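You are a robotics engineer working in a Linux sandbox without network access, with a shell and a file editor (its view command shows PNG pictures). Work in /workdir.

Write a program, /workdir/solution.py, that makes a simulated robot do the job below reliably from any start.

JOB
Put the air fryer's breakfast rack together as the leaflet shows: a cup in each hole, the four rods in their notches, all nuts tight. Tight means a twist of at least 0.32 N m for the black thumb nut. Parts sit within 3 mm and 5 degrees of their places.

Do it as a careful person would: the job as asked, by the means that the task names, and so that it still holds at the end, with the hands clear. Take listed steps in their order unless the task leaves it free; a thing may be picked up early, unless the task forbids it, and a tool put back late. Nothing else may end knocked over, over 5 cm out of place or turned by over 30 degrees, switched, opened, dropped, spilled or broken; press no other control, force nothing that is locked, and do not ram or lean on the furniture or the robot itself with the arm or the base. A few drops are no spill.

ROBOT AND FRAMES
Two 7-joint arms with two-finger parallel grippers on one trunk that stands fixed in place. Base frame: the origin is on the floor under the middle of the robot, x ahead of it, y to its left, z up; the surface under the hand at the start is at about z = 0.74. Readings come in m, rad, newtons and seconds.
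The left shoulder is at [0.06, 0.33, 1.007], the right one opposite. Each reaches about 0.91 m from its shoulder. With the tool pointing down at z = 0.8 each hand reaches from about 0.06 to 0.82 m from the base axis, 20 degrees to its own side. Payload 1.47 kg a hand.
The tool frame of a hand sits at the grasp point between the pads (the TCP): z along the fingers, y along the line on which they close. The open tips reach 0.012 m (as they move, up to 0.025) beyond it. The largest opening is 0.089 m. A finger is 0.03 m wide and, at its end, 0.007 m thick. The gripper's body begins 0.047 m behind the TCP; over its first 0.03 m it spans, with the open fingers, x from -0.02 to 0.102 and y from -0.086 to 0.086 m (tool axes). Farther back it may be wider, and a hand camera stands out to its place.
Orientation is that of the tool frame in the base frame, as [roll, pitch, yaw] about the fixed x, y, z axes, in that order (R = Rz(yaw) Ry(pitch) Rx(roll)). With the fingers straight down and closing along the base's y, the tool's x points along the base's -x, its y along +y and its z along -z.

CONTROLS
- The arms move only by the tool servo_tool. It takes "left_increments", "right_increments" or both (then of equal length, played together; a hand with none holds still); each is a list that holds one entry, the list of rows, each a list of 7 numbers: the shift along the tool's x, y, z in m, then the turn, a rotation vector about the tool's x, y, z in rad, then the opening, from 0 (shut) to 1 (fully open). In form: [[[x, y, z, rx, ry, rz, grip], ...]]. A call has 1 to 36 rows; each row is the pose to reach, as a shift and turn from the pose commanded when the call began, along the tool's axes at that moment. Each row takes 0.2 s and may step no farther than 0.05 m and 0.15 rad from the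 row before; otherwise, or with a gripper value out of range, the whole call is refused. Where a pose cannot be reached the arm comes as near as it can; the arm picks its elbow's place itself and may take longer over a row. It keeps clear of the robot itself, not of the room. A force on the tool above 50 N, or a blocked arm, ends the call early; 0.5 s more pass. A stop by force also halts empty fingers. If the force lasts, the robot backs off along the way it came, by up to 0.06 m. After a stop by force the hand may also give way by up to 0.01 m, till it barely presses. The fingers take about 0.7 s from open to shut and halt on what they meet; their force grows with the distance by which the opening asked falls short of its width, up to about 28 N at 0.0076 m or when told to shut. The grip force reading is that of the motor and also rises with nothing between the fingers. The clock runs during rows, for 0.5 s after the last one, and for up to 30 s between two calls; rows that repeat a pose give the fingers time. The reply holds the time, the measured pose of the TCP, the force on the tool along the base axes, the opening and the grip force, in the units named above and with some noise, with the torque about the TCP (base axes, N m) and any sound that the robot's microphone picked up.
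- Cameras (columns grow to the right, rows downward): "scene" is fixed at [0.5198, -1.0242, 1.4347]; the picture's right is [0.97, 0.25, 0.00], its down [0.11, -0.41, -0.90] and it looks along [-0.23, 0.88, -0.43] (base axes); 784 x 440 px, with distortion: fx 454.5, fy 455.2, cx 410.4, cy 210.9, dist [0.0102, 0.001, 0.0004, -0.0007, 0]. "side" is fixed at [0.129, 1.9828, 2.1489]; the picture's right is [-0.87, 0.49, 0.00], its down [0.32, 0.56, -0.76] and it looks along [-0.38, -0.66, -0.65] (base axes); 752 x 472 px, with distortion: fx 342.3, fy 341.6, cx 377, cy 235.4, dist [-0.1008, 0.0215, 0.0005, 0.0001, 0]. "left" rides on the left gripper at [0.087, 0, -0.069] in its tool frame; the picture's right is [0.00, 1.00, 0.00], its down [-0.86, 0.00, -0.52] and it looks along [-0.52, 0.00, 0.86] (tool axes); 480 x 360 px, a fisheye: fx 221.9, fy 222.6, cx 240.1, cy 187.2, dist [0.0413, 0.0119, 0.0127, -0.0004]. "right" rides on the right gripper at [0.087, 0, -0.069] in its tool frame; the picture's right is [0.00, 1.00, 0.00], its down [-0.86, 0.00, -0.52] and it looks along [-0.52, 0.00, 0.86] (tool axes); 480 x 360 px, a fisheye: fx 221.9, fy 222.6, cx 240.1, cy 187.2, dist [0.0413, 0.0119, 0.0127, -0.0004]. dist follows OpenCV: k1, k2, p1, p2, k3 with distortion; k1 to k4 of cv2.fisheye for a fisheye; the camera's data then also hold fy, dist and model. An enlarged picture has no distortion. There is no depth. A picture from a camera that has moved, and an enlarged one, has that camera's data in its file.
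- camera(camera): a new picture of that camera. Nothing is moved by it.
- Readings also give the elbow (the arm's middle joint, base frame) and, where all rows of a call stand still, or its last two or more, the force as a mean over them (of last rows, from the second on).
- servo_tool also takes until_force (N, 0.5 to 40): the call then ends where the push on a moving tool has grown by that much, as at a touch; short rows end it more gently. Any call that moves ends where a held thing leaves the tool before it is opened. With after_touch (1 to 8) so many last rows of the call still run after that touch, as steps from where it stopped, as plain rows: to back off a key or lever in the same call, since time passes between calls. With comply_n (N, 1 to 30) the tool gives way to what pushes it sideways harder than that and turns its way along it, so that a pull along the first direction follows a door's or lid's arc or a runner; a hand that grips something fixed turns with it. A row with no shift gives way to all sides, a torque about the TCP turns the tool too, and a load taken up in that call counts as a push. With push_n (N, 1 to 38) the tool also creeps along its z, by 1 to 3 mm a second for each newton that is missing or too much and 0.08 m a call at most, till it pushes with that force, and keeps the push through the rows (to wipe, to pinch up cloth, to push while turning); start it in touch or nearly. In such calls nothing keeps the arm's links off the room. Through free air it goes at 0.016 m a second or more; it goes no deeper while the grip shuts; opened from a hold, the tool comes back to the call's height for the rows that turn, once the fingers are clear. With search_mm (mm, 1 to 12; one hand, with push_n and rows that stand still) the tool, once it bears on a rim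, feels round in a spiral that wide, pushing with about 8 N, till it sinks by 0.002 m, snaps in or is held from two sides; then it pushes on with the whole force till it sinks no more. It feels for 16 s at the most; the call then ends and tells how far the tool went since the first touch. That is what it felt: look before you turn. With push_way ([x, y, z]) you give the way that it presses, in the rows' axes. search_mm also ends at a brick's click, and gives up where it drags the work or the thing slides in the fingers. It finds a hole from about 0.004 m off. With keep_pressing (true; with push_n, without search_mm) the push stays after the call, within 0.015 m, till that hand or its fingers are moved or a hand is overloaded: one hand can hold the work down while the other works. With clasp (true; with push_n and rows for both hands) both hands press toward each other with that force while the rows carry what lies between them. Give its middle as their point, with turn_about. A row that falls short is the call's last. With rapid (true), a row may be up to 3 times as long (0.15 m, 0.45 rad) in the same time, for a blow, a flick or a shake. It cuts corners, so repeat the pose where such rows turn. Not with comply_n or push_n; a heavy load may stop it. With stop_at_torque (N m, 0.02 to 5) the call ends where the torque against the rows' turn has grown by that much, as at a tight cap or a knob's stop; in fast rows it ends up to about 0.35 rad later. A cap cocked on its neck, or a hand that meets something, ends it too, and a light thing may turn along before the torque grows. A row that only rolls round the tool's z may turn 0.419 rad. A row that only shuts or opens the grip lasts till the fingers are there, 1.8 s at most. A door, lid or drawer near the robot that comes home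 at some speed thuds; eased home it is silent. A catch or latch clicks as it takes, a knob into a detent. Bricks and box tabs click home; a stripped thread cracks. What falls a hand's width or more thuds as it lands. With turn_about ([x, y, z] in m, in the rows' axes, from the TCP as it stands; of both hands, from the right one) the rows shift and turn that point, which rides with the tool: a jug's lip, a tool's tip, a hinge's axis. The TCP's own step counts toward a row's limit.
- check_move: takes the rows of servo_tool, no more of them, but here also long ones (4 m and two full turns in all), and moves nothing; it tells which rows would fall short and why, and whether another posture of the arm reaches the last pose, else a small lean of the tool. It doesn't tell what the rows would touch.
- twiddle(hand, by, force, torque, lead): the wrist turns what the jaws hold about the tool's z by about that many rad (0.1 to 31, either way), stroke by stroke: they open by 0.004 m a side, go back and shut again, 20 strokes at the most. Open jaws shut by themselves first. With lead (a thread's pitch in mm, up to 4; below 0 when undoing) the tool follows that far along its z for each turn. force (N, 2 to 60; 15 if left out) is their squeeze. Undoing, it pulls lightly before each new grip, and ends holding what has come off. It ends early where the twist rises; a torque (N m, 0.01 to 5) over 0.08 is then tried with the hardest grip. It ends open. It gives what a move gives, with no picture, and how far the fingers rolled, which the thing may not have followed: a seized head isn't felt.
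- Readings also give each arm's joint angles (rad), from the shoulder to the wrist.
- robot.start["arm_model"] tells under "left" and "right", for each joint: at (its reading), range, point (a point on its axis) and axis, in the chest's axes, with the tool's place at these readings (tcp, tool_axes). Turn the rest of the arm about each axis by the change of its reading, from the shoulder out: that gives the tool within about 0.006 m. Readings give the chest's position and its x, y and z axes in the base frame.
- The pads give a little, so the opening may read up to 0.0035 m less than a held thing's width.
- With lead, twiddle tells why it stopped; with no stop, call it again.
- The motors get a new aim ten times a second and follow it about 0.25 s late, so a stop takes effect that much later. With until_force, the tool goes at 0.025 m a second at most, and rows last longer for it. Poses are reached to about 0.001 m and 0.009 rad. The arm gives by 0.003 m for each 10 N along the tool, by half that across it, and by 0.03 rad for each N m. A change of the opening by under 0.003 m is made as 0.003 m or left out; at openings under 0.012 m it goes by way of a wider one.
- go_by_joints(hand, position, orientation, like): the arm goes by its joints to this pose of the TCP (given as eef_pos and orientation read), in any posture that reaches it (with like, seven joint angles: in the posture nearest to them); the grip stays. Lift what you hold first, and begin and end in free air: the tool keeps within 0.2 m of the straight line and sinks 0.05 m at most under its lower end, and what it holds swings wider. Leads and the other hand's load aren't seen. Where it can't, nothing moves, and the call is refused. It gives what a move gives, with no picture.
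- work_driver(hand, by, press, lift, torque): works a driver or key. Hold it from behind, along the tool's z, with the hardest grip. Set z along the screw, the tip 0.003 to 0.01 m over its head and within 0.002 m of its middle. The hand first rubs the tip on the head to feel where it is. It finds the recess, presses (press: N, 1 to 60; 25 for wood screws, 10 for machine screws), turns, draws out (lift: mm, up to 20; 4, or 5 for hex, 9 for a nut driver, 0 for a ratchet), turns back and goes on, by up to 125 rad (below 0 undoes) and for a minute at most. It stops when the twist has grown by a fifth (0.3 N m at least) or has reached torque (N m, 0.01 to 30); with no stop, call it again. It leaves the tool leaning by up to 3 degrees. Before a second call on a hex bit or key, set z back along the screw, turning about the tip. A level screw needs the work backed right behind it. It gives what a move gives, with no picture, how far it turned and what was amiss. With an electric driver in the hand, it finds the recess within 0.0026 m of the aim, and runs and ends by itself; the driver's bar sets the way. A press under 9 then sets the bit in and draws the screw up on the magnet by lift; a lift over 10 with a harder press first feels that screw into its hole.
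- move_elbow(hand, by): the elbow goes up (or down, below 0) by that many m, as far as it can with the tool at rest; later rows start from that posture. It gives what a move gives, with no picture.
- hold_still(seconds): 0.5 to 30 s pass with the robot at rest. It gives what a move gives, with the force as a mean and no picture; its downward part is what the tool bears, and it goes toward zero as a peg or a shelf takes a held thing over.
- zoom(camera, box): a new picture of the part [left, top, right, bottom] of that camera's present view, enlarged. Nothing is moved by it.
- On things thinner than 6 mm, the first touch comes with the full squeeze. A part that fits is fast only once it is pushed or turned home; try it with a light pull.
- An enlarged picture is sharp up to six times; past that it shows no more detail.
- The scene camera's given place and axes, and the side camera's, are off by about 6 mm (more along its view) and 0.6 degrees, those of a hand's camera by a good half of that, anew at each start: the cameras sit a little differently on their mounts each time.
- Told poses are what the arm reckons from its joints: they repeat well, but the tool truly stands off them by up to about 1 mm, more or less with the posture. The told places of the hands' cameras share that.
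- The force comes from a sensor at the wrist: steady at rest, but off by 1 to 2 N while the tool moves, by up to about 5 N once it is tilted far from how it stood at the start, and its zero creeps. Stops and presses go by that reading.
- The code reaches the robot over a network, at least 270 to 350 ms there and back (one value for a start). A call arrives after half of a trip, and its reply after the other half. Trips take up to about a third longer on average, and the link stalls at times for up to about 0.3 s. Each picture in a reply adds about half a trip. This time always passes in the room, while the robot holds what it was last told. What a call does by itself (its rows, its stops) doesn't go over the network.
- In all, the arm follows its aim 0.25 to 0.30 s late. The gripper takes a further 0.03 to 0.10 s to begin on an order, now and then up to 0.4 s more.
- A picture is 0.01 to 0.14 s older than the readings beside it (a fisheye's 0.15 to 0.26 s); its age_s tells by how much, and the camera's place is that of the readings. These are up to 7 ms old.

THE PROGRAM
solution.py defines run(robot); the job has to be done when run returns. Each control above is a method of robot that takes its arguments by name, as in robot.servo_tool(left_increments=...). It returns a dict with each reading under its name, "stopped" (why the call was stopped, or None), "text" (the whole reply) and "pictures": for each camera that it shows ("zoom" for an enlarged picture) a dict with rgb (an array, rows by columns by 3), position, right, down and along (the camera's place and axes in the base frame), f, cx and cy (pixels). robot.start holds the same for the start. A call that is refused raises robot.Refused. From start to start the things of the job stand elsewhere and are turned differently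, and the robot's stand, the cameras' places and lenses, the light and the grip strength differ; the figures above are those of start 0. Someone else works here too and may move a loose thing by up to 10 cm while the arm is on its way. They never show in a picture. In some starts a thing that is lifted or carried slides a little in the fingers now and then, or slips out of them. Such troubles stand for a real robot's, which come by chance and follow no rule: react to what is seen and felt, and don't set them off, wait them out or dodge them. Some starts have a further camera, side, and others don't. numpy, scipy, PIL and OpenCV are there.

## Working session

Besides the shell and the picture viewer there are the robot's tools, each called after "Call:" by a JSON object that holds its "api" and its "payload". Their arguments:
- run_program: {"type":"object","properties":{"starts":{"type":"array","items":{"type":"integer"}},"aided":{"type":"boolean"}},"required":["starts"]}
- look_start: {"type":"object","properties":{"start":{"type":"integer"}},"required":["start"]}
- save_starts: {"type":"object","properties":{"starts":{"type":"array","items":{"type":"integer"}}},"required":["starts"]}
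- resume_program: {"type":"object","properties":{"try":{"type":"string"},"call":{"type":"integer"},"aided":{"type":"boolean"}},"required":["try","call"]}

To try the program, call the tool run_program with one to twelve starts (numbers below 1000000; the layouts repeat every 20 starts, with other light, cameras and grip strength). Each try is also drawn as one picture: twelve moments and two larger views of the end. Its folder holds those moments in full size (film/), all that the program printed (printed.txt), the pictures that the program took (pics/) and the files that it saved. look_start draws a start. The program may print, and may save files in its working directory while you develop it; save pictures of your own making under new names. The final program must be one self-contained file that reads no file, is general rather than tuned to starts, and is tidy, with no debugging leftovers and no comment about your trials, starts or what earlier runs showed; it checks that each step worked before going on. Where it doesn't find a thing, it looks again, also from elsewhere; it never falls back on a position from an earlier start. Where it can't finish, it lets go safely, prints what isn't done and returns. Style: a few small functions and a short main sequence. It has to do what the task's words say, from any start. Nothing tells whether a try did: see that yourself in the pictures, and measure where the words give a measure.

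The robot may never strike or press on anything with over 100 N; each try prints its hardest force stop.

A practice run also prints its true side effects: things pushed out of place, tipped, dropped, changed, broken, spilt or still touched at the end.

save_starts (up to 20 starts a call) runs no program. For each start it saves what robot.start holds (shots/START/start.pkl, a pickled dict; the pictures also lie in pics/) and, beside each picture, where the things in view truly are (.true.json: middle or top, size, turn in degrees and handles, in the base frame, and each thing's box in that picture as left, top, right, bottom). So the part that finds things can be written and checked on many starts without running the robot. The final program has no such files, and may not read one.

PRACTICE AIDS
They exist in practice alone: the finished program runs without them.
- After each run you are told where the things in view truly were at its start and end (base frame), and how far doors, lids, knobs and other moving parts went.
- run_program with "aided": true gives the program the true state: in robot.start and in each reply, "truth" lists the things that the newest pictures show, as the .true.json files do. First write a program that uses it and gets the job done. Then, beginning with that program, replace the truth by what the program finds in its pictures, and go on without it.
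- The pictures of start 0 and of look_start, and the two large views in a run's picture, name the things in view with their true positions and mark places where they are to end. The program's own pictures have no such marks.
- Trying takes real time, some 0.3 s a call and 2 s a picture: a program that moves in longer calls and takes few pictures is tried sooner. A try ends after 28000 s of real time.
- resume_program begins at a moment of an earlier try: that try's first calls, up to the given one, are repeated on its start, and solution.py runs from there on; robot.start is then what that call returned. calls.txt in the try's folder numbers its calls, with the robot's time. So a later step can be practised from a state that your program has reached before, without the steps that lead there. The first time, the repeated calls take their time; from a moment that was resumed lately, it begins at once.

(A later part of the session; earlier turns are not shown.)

Call:
{"api": "run_program", "payload": {"starts": [0]}}

```text
start 0: the program ran to its end; ended at 127 s after 64 calls; force stops 0; side effects: fr cup0 is still touched; picture: runs/007_start0/film.png
truly, at the start (base frame, m): rack base middle [0.475, 0.138, 0.79], turned 177.0 degrees; cup plate middle [0.55, 0.415, 0.766], turned -90.0 degrees; egg cup middle [0.433, 0.519, 0.759], turned -143.0 degrees; egg cup middle [0.425, 0.415, 0.759], turned -90.0 degrees; egg cup middle [0.425, 0.339, 0.759], turned -90.0 degrees; egg cup middle [0.351, 0.491, 0.759], turned -90.0 degrees; egg cup middle [0.351, 0.415, 0.759], turned -90.0 degrees; egg cup middle [0.351, 0.339, 0.759], turned -90.0 degrees; side frame middle [0.613, -0.11, 0.775], turned -90.0 degrees; keeper bar middle [0.531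, -0.11, 0.756], turned -90.0 degrees; side frame middle [0.573, -0.11, 0.775], turned -90.0 degrees; keeper bar middle [0.493, -0.11, 0.756], turned -90.0 degrees; sausage rod middle [0.452, -0.155, 0.758], turned 0.0 degrees; sausage rod middle [0.414, -0.155, 0.758], turned 0.0 degrees; sausage rod middle [0.376, -0.155, 0.758], turned 0.0 degrees; sausage rod middle [0.338, -0.155, 0.758], turned 0.0 degrees
truly, at the end (base frame, m): rack base middle [0.476, 0.138, 0.79], turned 177.0 degrees; cup plate middle [0.476, 0.138, 0.769], turned -2.0 degrees; egg cup middle [0.434, 0.52, 0.759], turned -142.0 degrees; egg cup middle [0.425, 0.415, 0.759], turned -90.0 degrees; egg cup middle [0.425, 0.339, 0.759], turned -90.0 degrees; egg cup middle [0.351, 0.491, 0.759], turned -90.0 degrees; egg cup middle [0.351, 0.415, 0.759], turned -90.0 degrees; egg cup middle [0.351, 0.339, 0.759], turned -90.0 degrees; side frame middle [0.613, -0.11, 0.775], turned -90.0 degrees; keeper bar middle [0.531, -0.11, 0.756], turned -90.0 degrees; side frame middle [0.573, -0.11, 0.775], turned -90.0 degrees; keeper bar middle [0.493, -0.11, 0.756], turned -90.0 degrees; sausage rod middle [0.452, -0.155, 0.758], turned 0.0 degrees; sausage rod middle [0.414, -0.155, 0.758], turned 0.0 degrees; sausage rod middle [0.376, -0.155, 0.758], turned 0.0 degrees; sausage rod middle [0.338, -0.155, 0.758], turned 0.0 degrees
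[12 29s f15] calibrated right [-0.92 -1.21 -0.59  3.59  2.11 -5.63] rms 0.2078 [np.float64(0.7836538461538461), np.float64(0.7860576923076923), np.float64(0.7572115384615384), np.float64(0.7644230769230769)]
[22 54s f27] calibrated left [-1.71  1.07 11.    3.16  7.84  5.45] rms 0.1701 [np.float64(0.8509615384615384), np.float64(0.8389423076923077), np.float64(0.7884615384615384), np.float64(0.8365384615384616)]
=== step 0 call 22 real 25
[24 61s f35] cup plate candidates [([0.552, 0.416], 0.6, 0.92), ([0.552, 0.362], 0.32, 0.54), ([0.552, 0.47], 0.33, 0.48), ([0.389, 0.391], 0.3, 0.31), ([0.391, 0.422], 0.3, 0.26)]
[27 67s f36] cup plate seen at [551.51 415.64 757.7 ] -90.0 0.77
[36 81s f36] gripped 0.012 [ 0.2 -0.2 -0.1] [ 0.24 -0.11  0.06  0.59  0.    0.11]
[40 87s f37] grip [ 1.44  1.11 -0.1   1.04 -1.35 -0.47] 0.93 0.012
[45 87s f38] rack [ 0.08  0.03 -0.    0.    0.    0.37] 0.92
[52 102s f38] over [-0.57  0.1  -0.54  2.62  0.66  7.01] [ 0.3  0.  -1.6]
[54 109s f38] down [ 1.07  0.1   0.56  0.45 -1.34  5.01] [-2.7  1.   2.5] [-0.09 -0.16 -0.09] stopped in row 2 (left hand): the force on the tool changed by as much
=== step 1 call 56 real 56
[58 115s f45] egg cup candidates [([0.434, 0.522], 0.75, 0.86), ([0.352, 0.417], 0.76, 0.82), ([0.351, 0.34], 0.77, 0.77), ([0.426, 0.417], 0.78, 0.75), ([0.426, 0.34], 0.79, 0.69)]
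[60 119s f46] egg cup seen at [434.84 519.66 775.18] -25.0 0.67
[64 126s f46] gripped 0.0364 [-0.6 -0.3  2.7] [0.54 0.41 0.63 0.4  4.   1.33]
[64 126s f46] TROUBLE the fingers missed the egg cup
real 63
```

```bash
cd /workdir; wc -l src/* dev/*; cat src/1_geometry.py src/2_shapes.py
```

```text
   70 src/1_geometry.py
  128 src/2_shapes.py
  182 src/3_vision.py
   87 src/4_arm.py
   46 src/5_parts.py
  252 src/6_steps.py
   52 dev/base.py
    3 dev/build.sh
   44 dev/hooks.py
   21 dev/lib.py
   16 dev/mont.py
   18 dev/ortho.py
   69 dev/vis0.py
  988 total
"""Assembles the air fryer's breakfast rack in the leaflet's order.

Every part is a list of model edges. The hand cameras find a part by matching these edges,
measure how it sits in the fingers, and measure its place on the rack just before it goes in.

Poses are 4 x 4 matrices. A "hand" pose is the tool frame turned over, so that its z points up
and its x toward the camera when the fingers point down. A part's frame has z up, x along its
length and its origin in the middle of its top (a rod's: on its axis).
"""
from dataclasses import dataclass
from typing import Callable

import cv2
import numpy as np
from scipy.optimize import least_squares
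from scipy.spatial.transform import Rotation

TABLE = 0.74
POST_X, POST_Y = 0.092, 0.060
PLATE_TOP, CUP_TOP, ROD_AXIS, FRAME_TOP, KEEPER_TOP, POST_TOP = 0.020, 0.034, 0.0765, 0.082, 0.090, 0.100
POSTS = [(POST_X, POST_Y), (-POST_X, -POST_Y), (POST_X, -POST_Y), (-POST_X, POST_Y)]
CUP_HOLES = [(x, y) for x in (0.0, 0.054, -0.054) for y in (0.032, -0.032)]
NOTCHES = (-0.0405, -0.0135, 0.0135, 0.0405)
MAX_GAP = 0.0888


class Trouble(Exception):
    """A step went wrong."""


# ---------------------------------------------------------------- poses

def pose(x=0.0, y=0.0, z=0.0, yaw=0.0, pitch=0.0, roll=0.0):
    matrix = np.eye(4)
    matrix[:3, :3] = Rotation.from_euler("xyz", [roll, pitch, yaw]).as_matrix()
    matrix[:3, 3] = x, y, z
    return matrix


def twist(vector):
    """The pose made of a shift and a rotation vector."""
    matrix = pose(*vector[:3])
    matrix[:3, :3] = Rotation.from_rotvec(vector[3:]).as_matrix()
    return matrix


def untwist(matrix):
    return np.r_[matrix[:3, 3], Rotation.from_matrix(matrix[:3, :3]).as_rotvec()]


def apply(matrix, points):
    return np.asarray(points) @ matrix[:3, :3].T + matrix[:3, 3]


def heading(matrix):
    return np.arctan2(matrix[1, 0], matrix[0, 0])


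def wrap(angle, period=2 * np.pi):
    return (angle + period / 2) % period - period / 2


def apart(a, b):
    """The level distance of two poses."""
    return np.linalg.norm(a[:2, 3] - b[:2, 3])


inv = np.linalg.inv
FLIP = pose(roll=np.pi)

# ---------------------------------------------------------------- shapes
# An edge sample is [point, tangent, shade]. Shade is 1 where the tangent's left side (the inside
# of a loop) is the darker one, and 0 where that isn't known. "eye" is the camera in the part's frame.

def arc(centre, radius, count, shade=0, middle=0.0, half=np.pi):
    angle = middle + half * ((2 * np.arange(count) + 1) / count - 1)
    cos, sin, zero = np.cos(angle), np.sin(angle), np.zeros(count)
    return np.c_[centre + radius * np.c_[cos, sin, zero], -sin, cos, zero, zero + shade]


def line(start, end, count, shade=0):
    span = np.subtract(end, start)
    points = start + (np.arange(count)[:, None] + 0.5) / count * span
    return np.c_[points, np.tile([*span / np.linalg.norm(span), shade], (count, 1))]


def outline(half_x, half_y, z, count, shade=0, corner=0.0):
    x, y = half_x - corner, half_y - corner
    short = max(6, int(count * half_y / half_x))
    edges = [line((s * x, s * half_y, z), (-s * x, s * half_y, z), count, shade) for s in (1, -1)]
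    edges += [line((s * half_x, -s * y, z), (s * half_x, s * y, z), short, shade) for s in (1, -1)]
    if corner:
        edges += [arc((sx * x, sy * y, z), corner, 3, shade, np.arctan2(sy, sx), np.pi / 4)
                  for sx in (1, -1) for sy in (1, -1)]
    return np.vstack(edges)


def barrel(eye, start, end, radius, count):
    """The two contour lines of a cylinder."""
    axis = np.subtract(end, start) / np.linalg.norm(np.subtract(end, start))
    toward = eye - start - axis * ((eye - start) @ axis)
    distance = np.linalg.norm(toward) + 1e-9
    cos = min(radius / distance, 0.99)
    side = np.sqrt(1 - cos ** 2) * np.cross(axis, toward)
    shifts = [radius / distance * (cos * toward + s * side) for s in (1, -1)]
    return np.vstack([line(start + shift, end + shift, count) for shift in shifts])


def cone(eye, top, bottom, height, count, shade=0):
    """The contour of an upright cone with these radii, and the near side of its rim."""
    toward = np.arctan2(eye[1], eye[0])
    half = np.arccos(min((top + (top - bottom) * eye[2] / height) / (np.hypot(*eye[:2]) + 1e-9), 1.0))
    edges = [arc((0, 0, 0), top, count, shade, toward + np.pi, np.pi - half)]
    if half > 0.4:
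        edges += [arc((0, 0, -height), bottom, count * 2 // 3, shade, toward, half),
                  arc((0, 0, 0), top, count // 2, 0, toward, half)]
        for angle in (toward + half, toward - half):
            way = np.array([np.cos(angle), np.sin(angle), 0])
            edges.append(line(top * way, bottom * way - (0, 0, height), count // 4))
    return np.vstack(edges)


def post_edges(eye, x=0.0, y=0.0):
    return np.vstack([arc((x, y, POST_TOP), 0.002, 16),
                      barrel(eye, (x, y, 0.091), (x, y, 0.099), 0.003, 7),
                      barrel(eye, (x, y, 0.084), (x, y, 0.090), 0.003, 3),
                      barrel(eye, (x, y, 0.030), (x, y, 0.080), 0.003, 10)])


def rim_edges(eye):
    return outline(0.1067, 0.0736, 0.0123, 30, 1, 0.011)


def base_edges(eye):
    collars = [arc((x, y, 0.0182), 0.0064, 20) for x, y in POSTS]
    return np.vstack([rim_edges(eye), *collars, *(post_edges(eye, x, y) for x, y in POSTS)])


def plate_edges(eye):
    return np.vstack([outline(0.102, 0.070, 0, 30), *(arc((x, y, 0), 0.0039, 14) for x, y in POSTS),
                      *(arc((x, y, 0), 0.0208, 32) for x, y in CUP_HOLES)])


def cup_edges(eye):
    return np.vstack([cone(eye, 0.0218, 0.018, 0.030, 36), arc((0, 0, 0), 0.0198, 30, 1)])


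def frame_edges(eye):
    edges = []
    for s in (1, -1):
        x = s * POST_Y
        edges += [arc((x, 0, 0), 0.0065, 24), arc((x, 0, 0), 0.0036, 20, 1),
                  barrel(eye, (x, 0, -0.003), (x, 0, -0.061), 0.0065, 8)]
        if np.hypot(eye[0] - x, eye[1]) > 0.012:
            edges.append(arc((x, 0, -0.062), 0.0065, 8, 0, np.arctan2(eye[1], eye[0] - x), 1.1))
        for start, end in ((0.0, 0.0083), (0.0187, 0.0353), (0.0457, 0.053)):
            edges += [line((s * start, y, 0), (s * end, y, 0), int(400 * (end - start))) for y in (0.0015, -0.0015)]
    edges += [line((x + s, -0.0012, 0), (x + s, 0.0012, 0), 2) for x in NOTCHES for s in (0.0051, -0.0051)]
    return np.vstack(edges)


def rod_edges(eye):
    edges = [barrel(eye, (-0.087, 0, 0), (0.087, 0, 0), 0.006, 30)]
    toward = np.arctan2(eye[1], eye[2])
    for s in (1, -1):
        edges.append(barrel(eye, (s * 0.091, 0, 0), (s * 0.098, 0, 0), 0.0025, 5))
        for x, radius, count in ((0.0885, 0.006, 14), (0.099, 0.0025, 8)):
            edges.append(arc((0, 0, s * x), radius, count, 0, toward, 1.2)[:, [2, 1, 0, 5, 4, 3, 6]])
    return np.vstack(edges)


def keeper_edges(eye):
    return np.vstack([outline(0.070, 0.008, 0, 30), *(arc((x, 0, 0), 0.004, 24) for x in (POST_Y, -POST_Y))])


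def nut_edges(eye):
    return np.vstack([cone(eye, 0.0116, 0.0116, 0.010, 32, 1), arc((0, 0, 0), 0.003, 20, 1)])


def block(x, y, z):
    """A box from its three spans, as its two far corners; it hides what lies behind it."""
    return np.sort(np.array([x, y, z], float), axis=1).T


def tip_reach(gap):
    """How far the fingertips reach beyond the grasp point."""
    return np.interp(gap, [0, 0.013, 0.027, 0.044, 0.062, MAX_GAP], [0.0243, 0.025, 0.025, 0.0235, 0.0206, 0.012])


def gripper_blocks(gap):
    tip, face = -tip_reach(gap), gap / 2
    blocks = [block((-0.03, 0.024), (-0.06, 0.06), (0.044, 0.06))]
    for s in (1, -1):
        blocks += [block((-0.016, 0.016), (s * (face - 0.0005), s * (face + 0.008)), (tip - 0.001, tip + 0.04)),
                   block((-0.009, 0.009), (s * face, s * (face + 0.014)), (tip + 0.006, tip + 0.045)),
                   block((-0.015, 0.015), (s * face, s * (face + 0.04)), (tip + 0.04, 0.06))]
    return blocks
```

```bash
cd /workdir; cat src/3_vision.py src/4_arm.py
```

```text
# ---------------------------------------------------------------- vision

def camera_pose(picture):
    matrix = pose(*picture["position"])
    axes = np.c_[picture["right"], picture["down"], picture["along"]]
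    matrix[:3, :3] = Rotation.from_matrix(axes).as_matrix()
    return matrix


def pixels(lens, points):
    """Where points, given in the camera's frame, show in its picture."""
    flat, depth = points[..., :2], np.maximum(points[..., 2:], 1e-4)
    if lens.get("model") == "fisheye":
        radius = np.linalg.norm(flat, axis=-1, keepdims=True) + 1e-12
        angle = np.arctan2(radius, depth)
        flat = flat / radius * angle * np.polyval([*lens["dist"][::-1], 1], angle ** 2)
    else:
        flat = flat / depth
    return flat * (lens["f"], lens.get("fy", lens["f"])) + (lens["cx"], lens["cy"])


def gradients(image):
    """The colour gradients along x and y, and the strength from which one counts as an edge."""
    smooth = cv2.GaussianBlur(16 * np.sqrt(image.astype(np.float32) + 4), (0, 0), 0.9)
    gx, gy = (cv2.Sobel(smooth, -1, dx, 1 - dx, scale=1 / 8) for dx in (1, 0))
    grain = np.sqrt((gx ** 2 + gy ** 2).sum(axis=2))[image.max(axis=2) > 0]
    return gx, gy, float(np.clip(1.5 * np.median(grain), 0.8, 3.0)) if grain.size else 3.0


def edge_maps(gx, gy, floor, spread):
    """Edge strength from 0 to 1: 16 maps by the way that it gets lighter, then 8 for either way."""
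    xx, xy, yy = (gx * gx).sum(axis=2), (gx * gy).sum(axis=2), (gy * gy).sum(axis=2)
    light_x, light_y = gx.sum(axis=2), gy.sum(axis=2)
    kernel = cv2.getStructuringElement(cv2.MORPH_ELLIPSE, (2 * spread + 1,) * 2)
    maps = np.empty((24, *xx.shape), np.float32)
    for k in range(8):
        cos, sin = np.float32(np.cos(k * np.pi / 8)), np.float32(np.sin(k * np.pi / 8))
        across = np.maximum(cos * cos * xx + 2 * cos * sin * xy + sin * sin * yy, 0)
        edge = np.maximum(np.sqrt(across) - np.sqrt(np.maximum(xx + yy - across, 0)) - floor / 2, 0)
        edge /= edge + 2 * floor
        rising = cos * light_x + sin * light_y > 0
        for index, strength in ((k, edge * rising), (k + 8, edge * ~rising), (k + 16, edge)):
            maps[index] = cv2.GaussianBlur(cv2.dilate(strength, kernel), (0, 0), 0.6 * spread)
    return maps


def map_index(normal, shade):
    way = np.round(np.arctan2(normal[:, 1], normal[:, 0]) * 8 / np.pi).astype(int)
    return np.where(shade > 0, way % 16, 16 + way % 8)


class View:
    """A picture with its camera's pose, and the boxes that hide things in it."""

    def __init__(self, picture, camera, screens=()):
        self.picture, self.camera, self.screens = picture, camera, list(screens)
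        self.gx, self.gy, self.floor = gradients(picture["rgb"])
        self.size = np.array(self.gx.shape[1::-1])

    def project(self, place, points):
        return pixels(self.picture, apply(inv(self.camera) @ place, points))

    def hidden(self, points):
        """Which points of the base frame lie behind a box."""
        hidden = np.zeros(len(points), bool)
        for place, blocks in self.screens:
            eye = apply(inv(place), self.camera[:3, 3])
            rays = apply(inv(place), points) - eye + 1e-12
            crossing = (np.array(blocks) - eye)[:, :, None] / rays
            enter, leave = crossing.min(axis=1).max(axis=2), crossing.max(axis=1).min(axis=2)
            hidden |= ((enter < leave) & (leave > 0) & (enter < 0.995)).any(axis=0)
        return hidden

    def edges(self, shape, place):
        """A shape's visible edge samples: their points, pixels, normals in the picture and shades."""
        edges = shape(apply(inv(place), self.camera[:3, 3]))
        at = self.project(place, edges[:, :3])
        tangent = self.project(place, edges[:, :3] + 1e-5 * edges[:, 3:6]) - at
        normal = tangent[:, ::-1] * (-1, 1) / (np.linalg.norm(tangent, axis=1, keepdims=True) + 1e-12)
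        shown = ((at > 3) & (at < self.size - 4)).all(axis=1) & ~self.hidden(apply(place, edges[:, :3]))
        return edges[shown, :3], at[shown], normal[shown], edges[shown, 6]

    def scale(self, place, points):
        """Pixels to the metre at these points."""
        return self.picture["f"] / np.median(apply(inv(self.camera) @ place, points)[:, 2])

    def match(self, at, normal, shade, window):
        """How far along each normal the picture has its edge, and how sure that edge is."""
        steps = np.arange(-round(2 * window) - 2, round(2 * window) + 3) / 2
        slope = 0
        for aside in (-1.5, 0, 1.5):
            grid = (at + aside * normal[:, ::-1] * (1, -1))[:, None] + steps[:, None] * normal[:, None]
            gx, gy = (cv2.remap(g, grid.astype(np.float32), None, cv2.INTER_LINEAR) for g in (self.gx, self.gy))
            slope = slope + (gx * normal[:, None, :1] + gy * normal[:, None, 1:]) / 3
        strength = np.linalg.norm(slope, axis=2) * ((slope.sum(axis=2) > 0) | (shade[:, None] == 0))
        middle = strength[:, 2:-2]
        peak = (middle > strength[:, 1:-3]) & (middle >= strength[:, 3:-1]) & (middle > self.floor)
        sureness = peak * middle / (middle + 3 * self.floor)
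        best = np.argmax(sureness * np.exp(-0.8 * (steps[2:-2] / window) ** 2), axis=1)
        rows = np.arange(len(at))
        before, top, after = (strength[rows, best + k] for k in (0, 2, 4))
        fine = np.clip((after - before) / np.maximum(2 * (2 * top - before - after), 1e-6), -0.5, 0.5)
        return steps[best + 2] + fine, sureness[rows, best]


def refine(views, shape, start, prior, slack, windows):
    """Pulls a shape's edges onto those of the views. Returns its pose and the share that matches."""
    place, share = start, 0.0
    for window in windows:
        rows = []
        for view in views:
            points, at, normal, shade = view.edges(shape, place)
            if len(points):
                scale = view.scale(place, points)
                reach = np.clip(window * scale, 2.5, 25)
                moves = [((view.project(place @ twist(1e-5 * way), points) - at) * normal).sum(axis=1) / 1e-5
                         for way in np.eye(6)]
                rows.append(np.c_[(*moves, *view.match(at, normal, shade, reach),
                                   np.tile([max(0.6, reach / 4), 0.8 + 0.00015 * scale], (len(at), 1)))])
        if sum(map(len, rows)) < 12:
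            return start, 0.0
        rows = np.vstack(rows)
        slopes, (offset, sureness, soft, near) = rows[:, :6] * slack, rows[:, 6:].T
        strayed, step = untwist(inv(prior) @ place) / slack, np.zeros(6)
        for _ in range(5):
            weight = 0.15 * sureness / soft ** 2 / (1 + ((offset - slopes @ step) / soft) ** 2)
            step = np.linalg.solve(slopes.T * weight @ slopes + np.eye(6), slopes.T * weight @ offset - strayed)
        place = place @ twist(step * slack)
        share = np.mean((sureness > 0) & (abs(offset - slopes @ step) < near))
    return place, share


def fit(views, shape, guess, slack, tries=4):
    """The best pose of a shape within the slack (3 shifts, 3 turns, in its axes) round a guess."""
    slack = np.maximum(slack, 1e-6)
    trials = np.random.default_rng(0).uniform(-1, 1, (5000, 6)) * slack
    trials[:1500] *= np.linspace(0, 0.6, 1500)[:, None]
    turns = Rotation.from_rotvec(trials[:, 3:]).as_matrix()
    score, grain = np.zeros(len(trials)), max(slack[:3].max() / 8, 0.0004)
    for view in views:
        points, _, normal, shade = (a[::2] for a in view.edges(shape, guess))
        if len(points):
            maps = edge_maps(view.gx, view.gy, view.floor, int(np.clip(grain * view.scale(guess, points), 1, 12)))
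            at = view.project(guess, points @ turns.transpose(0, 2, 1) + trials[:, None, :3])
            at = np.clip(at + 0.5, 0, view.size - 1).astype(int)
            score += maps[map_index(normal, shade), at[..., 1], at[..., 0]].sum(axis=1)
    fits = []
    for _ in range(tries):
        best = trials[np.argmax(score)]
        score[(abs(trials - best)[:, :3].max(axis=1) < 2 * grain)] -= score.max() * 0.1
        windows = np.r_[2.0, 1.5, 1.0, 0.7] * grain
        fits.append(refine(views, shape, guess @ twist(best), guess, slack, [*windows, 0.0005, 0.0004, 0.0003]))
    return max(fits, key=lambda found: found[1])


def scan(view, shape, level, middle, span, yaws, paint=None):
    """Searches a level plane for a shape. Returns (score, pose) of its likeliest places."""
    edges = shape(np.array([0, 0, 10.0]))
    edges = edges[(abs(edges[:, 5]) < 0.1) & (abs(edges[:, 2] - edges[0, 2]) < 0.0065)]
    cell, lengthwise = 0.0012, (abs(edges[:, 3]) > 0.9).astype(int)
    half, border = int(span / cell), int(np.hypot(edges[:, 0], edges[:, 1]).max() / cell) + 2
    grid = np.arange(-half - border, half + border + 1) * cell
    x, y = np.meshgrid(middle[0] + grid, middle[1] - grid)
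    at = view.project(np.eye(4), np.dstack([x, y, np.full_like(x, TABLE + level)])).astype(np.float32)
    image = cv2.remap(view.picture["rgb"], at, None, cv2.INTER_LINEAR)
    maps, size, inner = edge_maps(*gradients(image), 1), 2 * half + 1, np.s_[border:-border, border:-border]
    best, best_yaw = np.zeros((2, size, size), np.float32)
    for yaw in yaws:
        points, tangent = (apply(pose(yaw=yaw), part)[:, :2] * (1, -1) for part in (edges[:, :3], edges[:, 3:6]))
        index = map_index(tangent[:, ::-1] * (-1, 1), edges[:, 6])
        sums = np.zeros((2, size, size), np.float32)
        for group, k, (column, row) in zip(lengthwise, index, np.round(points / cell).astype(int) + border):
            sums[group] += maps[k, row:row + size, column:column + size]
        score = np.sqrt(sums.prod(axis=0) / np.bincount(lengthwise).prod())
        best_yaw[score > best] = yaw
        best = np.maximum(best, score)
    if paint:
        best *= paint(image.astype(np.float32))[inner]
    peaks = (best >= cv2.dilate(best, np.ones((17, 17)))) & (best > 0.1)
    hits = sorted(zip(best[peaks], x[inner][peaks], y[inner][peaks], best_yaw[peaks]), reverse=True)
    return [(score, pose(x, y, TABLE + level, yaw)) for score, x, y, yaw in hits[:12]]

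# ---------------------------------------------------------------- arms

class Arm:
    """One arm with its gripper and its hand camera."""

    def __init__(self, robot, side):
        self.robot, self.side = robot, side
        self.sign = 1 if side == "left" else -1
        self.easy_yaw = np.radians(-25 if side == "left" else 40)  # the middle of the wrist's range
        self.read(robot.start)
        self.aim, self.opening = self.pose.copy(), MAX_GAP
        self.lens = robot.start["pictures"][side]
        self.told_mount = self.mount = inv(self.pose) @ camera_pose(self.lens)

    def read(self, reply):
        roll, pitch, yaw = reply[self.side + "_orientation"]
        self.pose = pose(*reply[self.side + "_eef_pos"], yaw, pitch, roll) @ FLIP
        self.gap = reply[self.side + "_finger_gap"]
        self.force = np.array(reply[self.side + "_ft_force"])
        self.torque = np.array(reply[self.side + "_ft_torque"])
        return reply

    def turn(self, hand):
        """The wrist's turn from the middle of its range in this hand pose."""
        return wrap(heading(hand) - self.easy_yaw)

    def path(self, start, end, step):
        """Poses from start to end, with the wrist turning the way that stays in its range."""
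        yaws = [self.easy_yaw + self.turn(hand) for hand in (start, end)]
        first, last = (pose(yaw=-yaw) @ hand for yaw, hand in zip(yaws, (start, end)))
        lean, shift = untwist(inv(first) @ last) * (0, 0, 0, 1, 1, 1), end[:3, 3] - start[:3, 3]
        count = int(max(np.linalg.norm(shift) / step, (abs(yaws[1] - yaws[0]) + np.linalg.norm(lean)) / 0.14)) + 1
        poses = []
        for share in np.arange(1, count + 1) / count:
            poses.append(pose(yaw=yaws[0] + share * (yaws[1] - yaws[0])) @ first @ twist(share * lean))
            poses[-1][:3, 3] = start[:3, 3] + share * shift
        return poses

    def go(self, *targets, step=0.04, rest=0, **options):
        """Moves through these hand poses. Returns why it was stopped, or None."""
        poses = [hand for start, end in zip((self.aim, *targets), targets) for hand in self.path(start, end, step)]
        poses += [poses[-1] if poses else self.aim] * rest
        for first in range(0, len(poses), 21):
            batch = poses[first:first + 21]
            rows = [[*map(float, untwist(FLIP @ inv(self.aim) @ hand @ FLIP)), self.opening / MAX_GAP] for hand in batch]
            reply = self.read(self.robot.servo_tool(**{self.side + "_increments": [rows]}, **options))
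            self.aim = batch[-1]
            if reply["stopped"] or options.keys() & {"push_n", "comply_n"}:
                self.aim = self.pose.copy()
            if reply["stopped"]:
                return reply["stopped"]
        return None

    def settle(self, target, within=0.0003):
        """Trims the aim until the readings show this pose."""
        for _ in range(6):
            error = untwist(inv(self.pose) @ target)
            if np.linalg.norm(error[:2]) + 0.08 * abs(error[5]) < within and abs(error[2]) < 3 * within:
                return
            self.go(self.aim @ twist(0.7 * error))

    def jaws(self, gap):
        self.opening = float(np.clip(gap, 0, MAX_GAP))
        self.go(rest=2)

    def view(self, picture, screens):
        camera = camera_pose(picture) @ inv(self.told_mount) @ self.mount
        return View(picture, camera, [(self.pose, gripper_blocks(self.gap)), *screens])

    def look(self, screens=()):
        return self.view(self.robot.camera(camera=self.side)["pictures"][self.side], screens)

    def zoom(self, points, margin=0.012, screens=()):
        """An enlarged view of these points of the base frame."""
        seen = apply(inv(self.pose @ self.mount), points)
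        depth = np.maximum(seen[:, 2:], 0.3 * np.linalg.norm(seen, axis=1, keepdims=True))
        low, high = ((seen[:, :2] - margin) / depth).min(axis=0), ((seen[:, :2] + margin) / depth).max(axis=0)
        low, high = np.clip([low, high], -1.3, 1.3)
        middle, half = (low + high) / 2, max(0.19, (high - low).max() / 2)
        corners = pixels(self.lens, np.array([[*(middle + half * np.array(way)), 1]
                                              for way in ((-1, -1), (1, -1), (-1, 1), (1, 1))]))
        size = np.array(self.lens["rgb"].shape[1::-1])
        low = np.clip([corners[[0, 2], 0].max(), corners[[0, 1], 1].max()], 0, size - 24)
        high = np.clip([corners[[1, 3], 0].min(), corners[[2, 3], 1].min()], low + 24, size)
        reply = self.robot.zoom(camera=self.side, box=[int(round(side)) for side in (*low, *high)])
        return self.view(reply["pictures"]["zoom"], screens)
```

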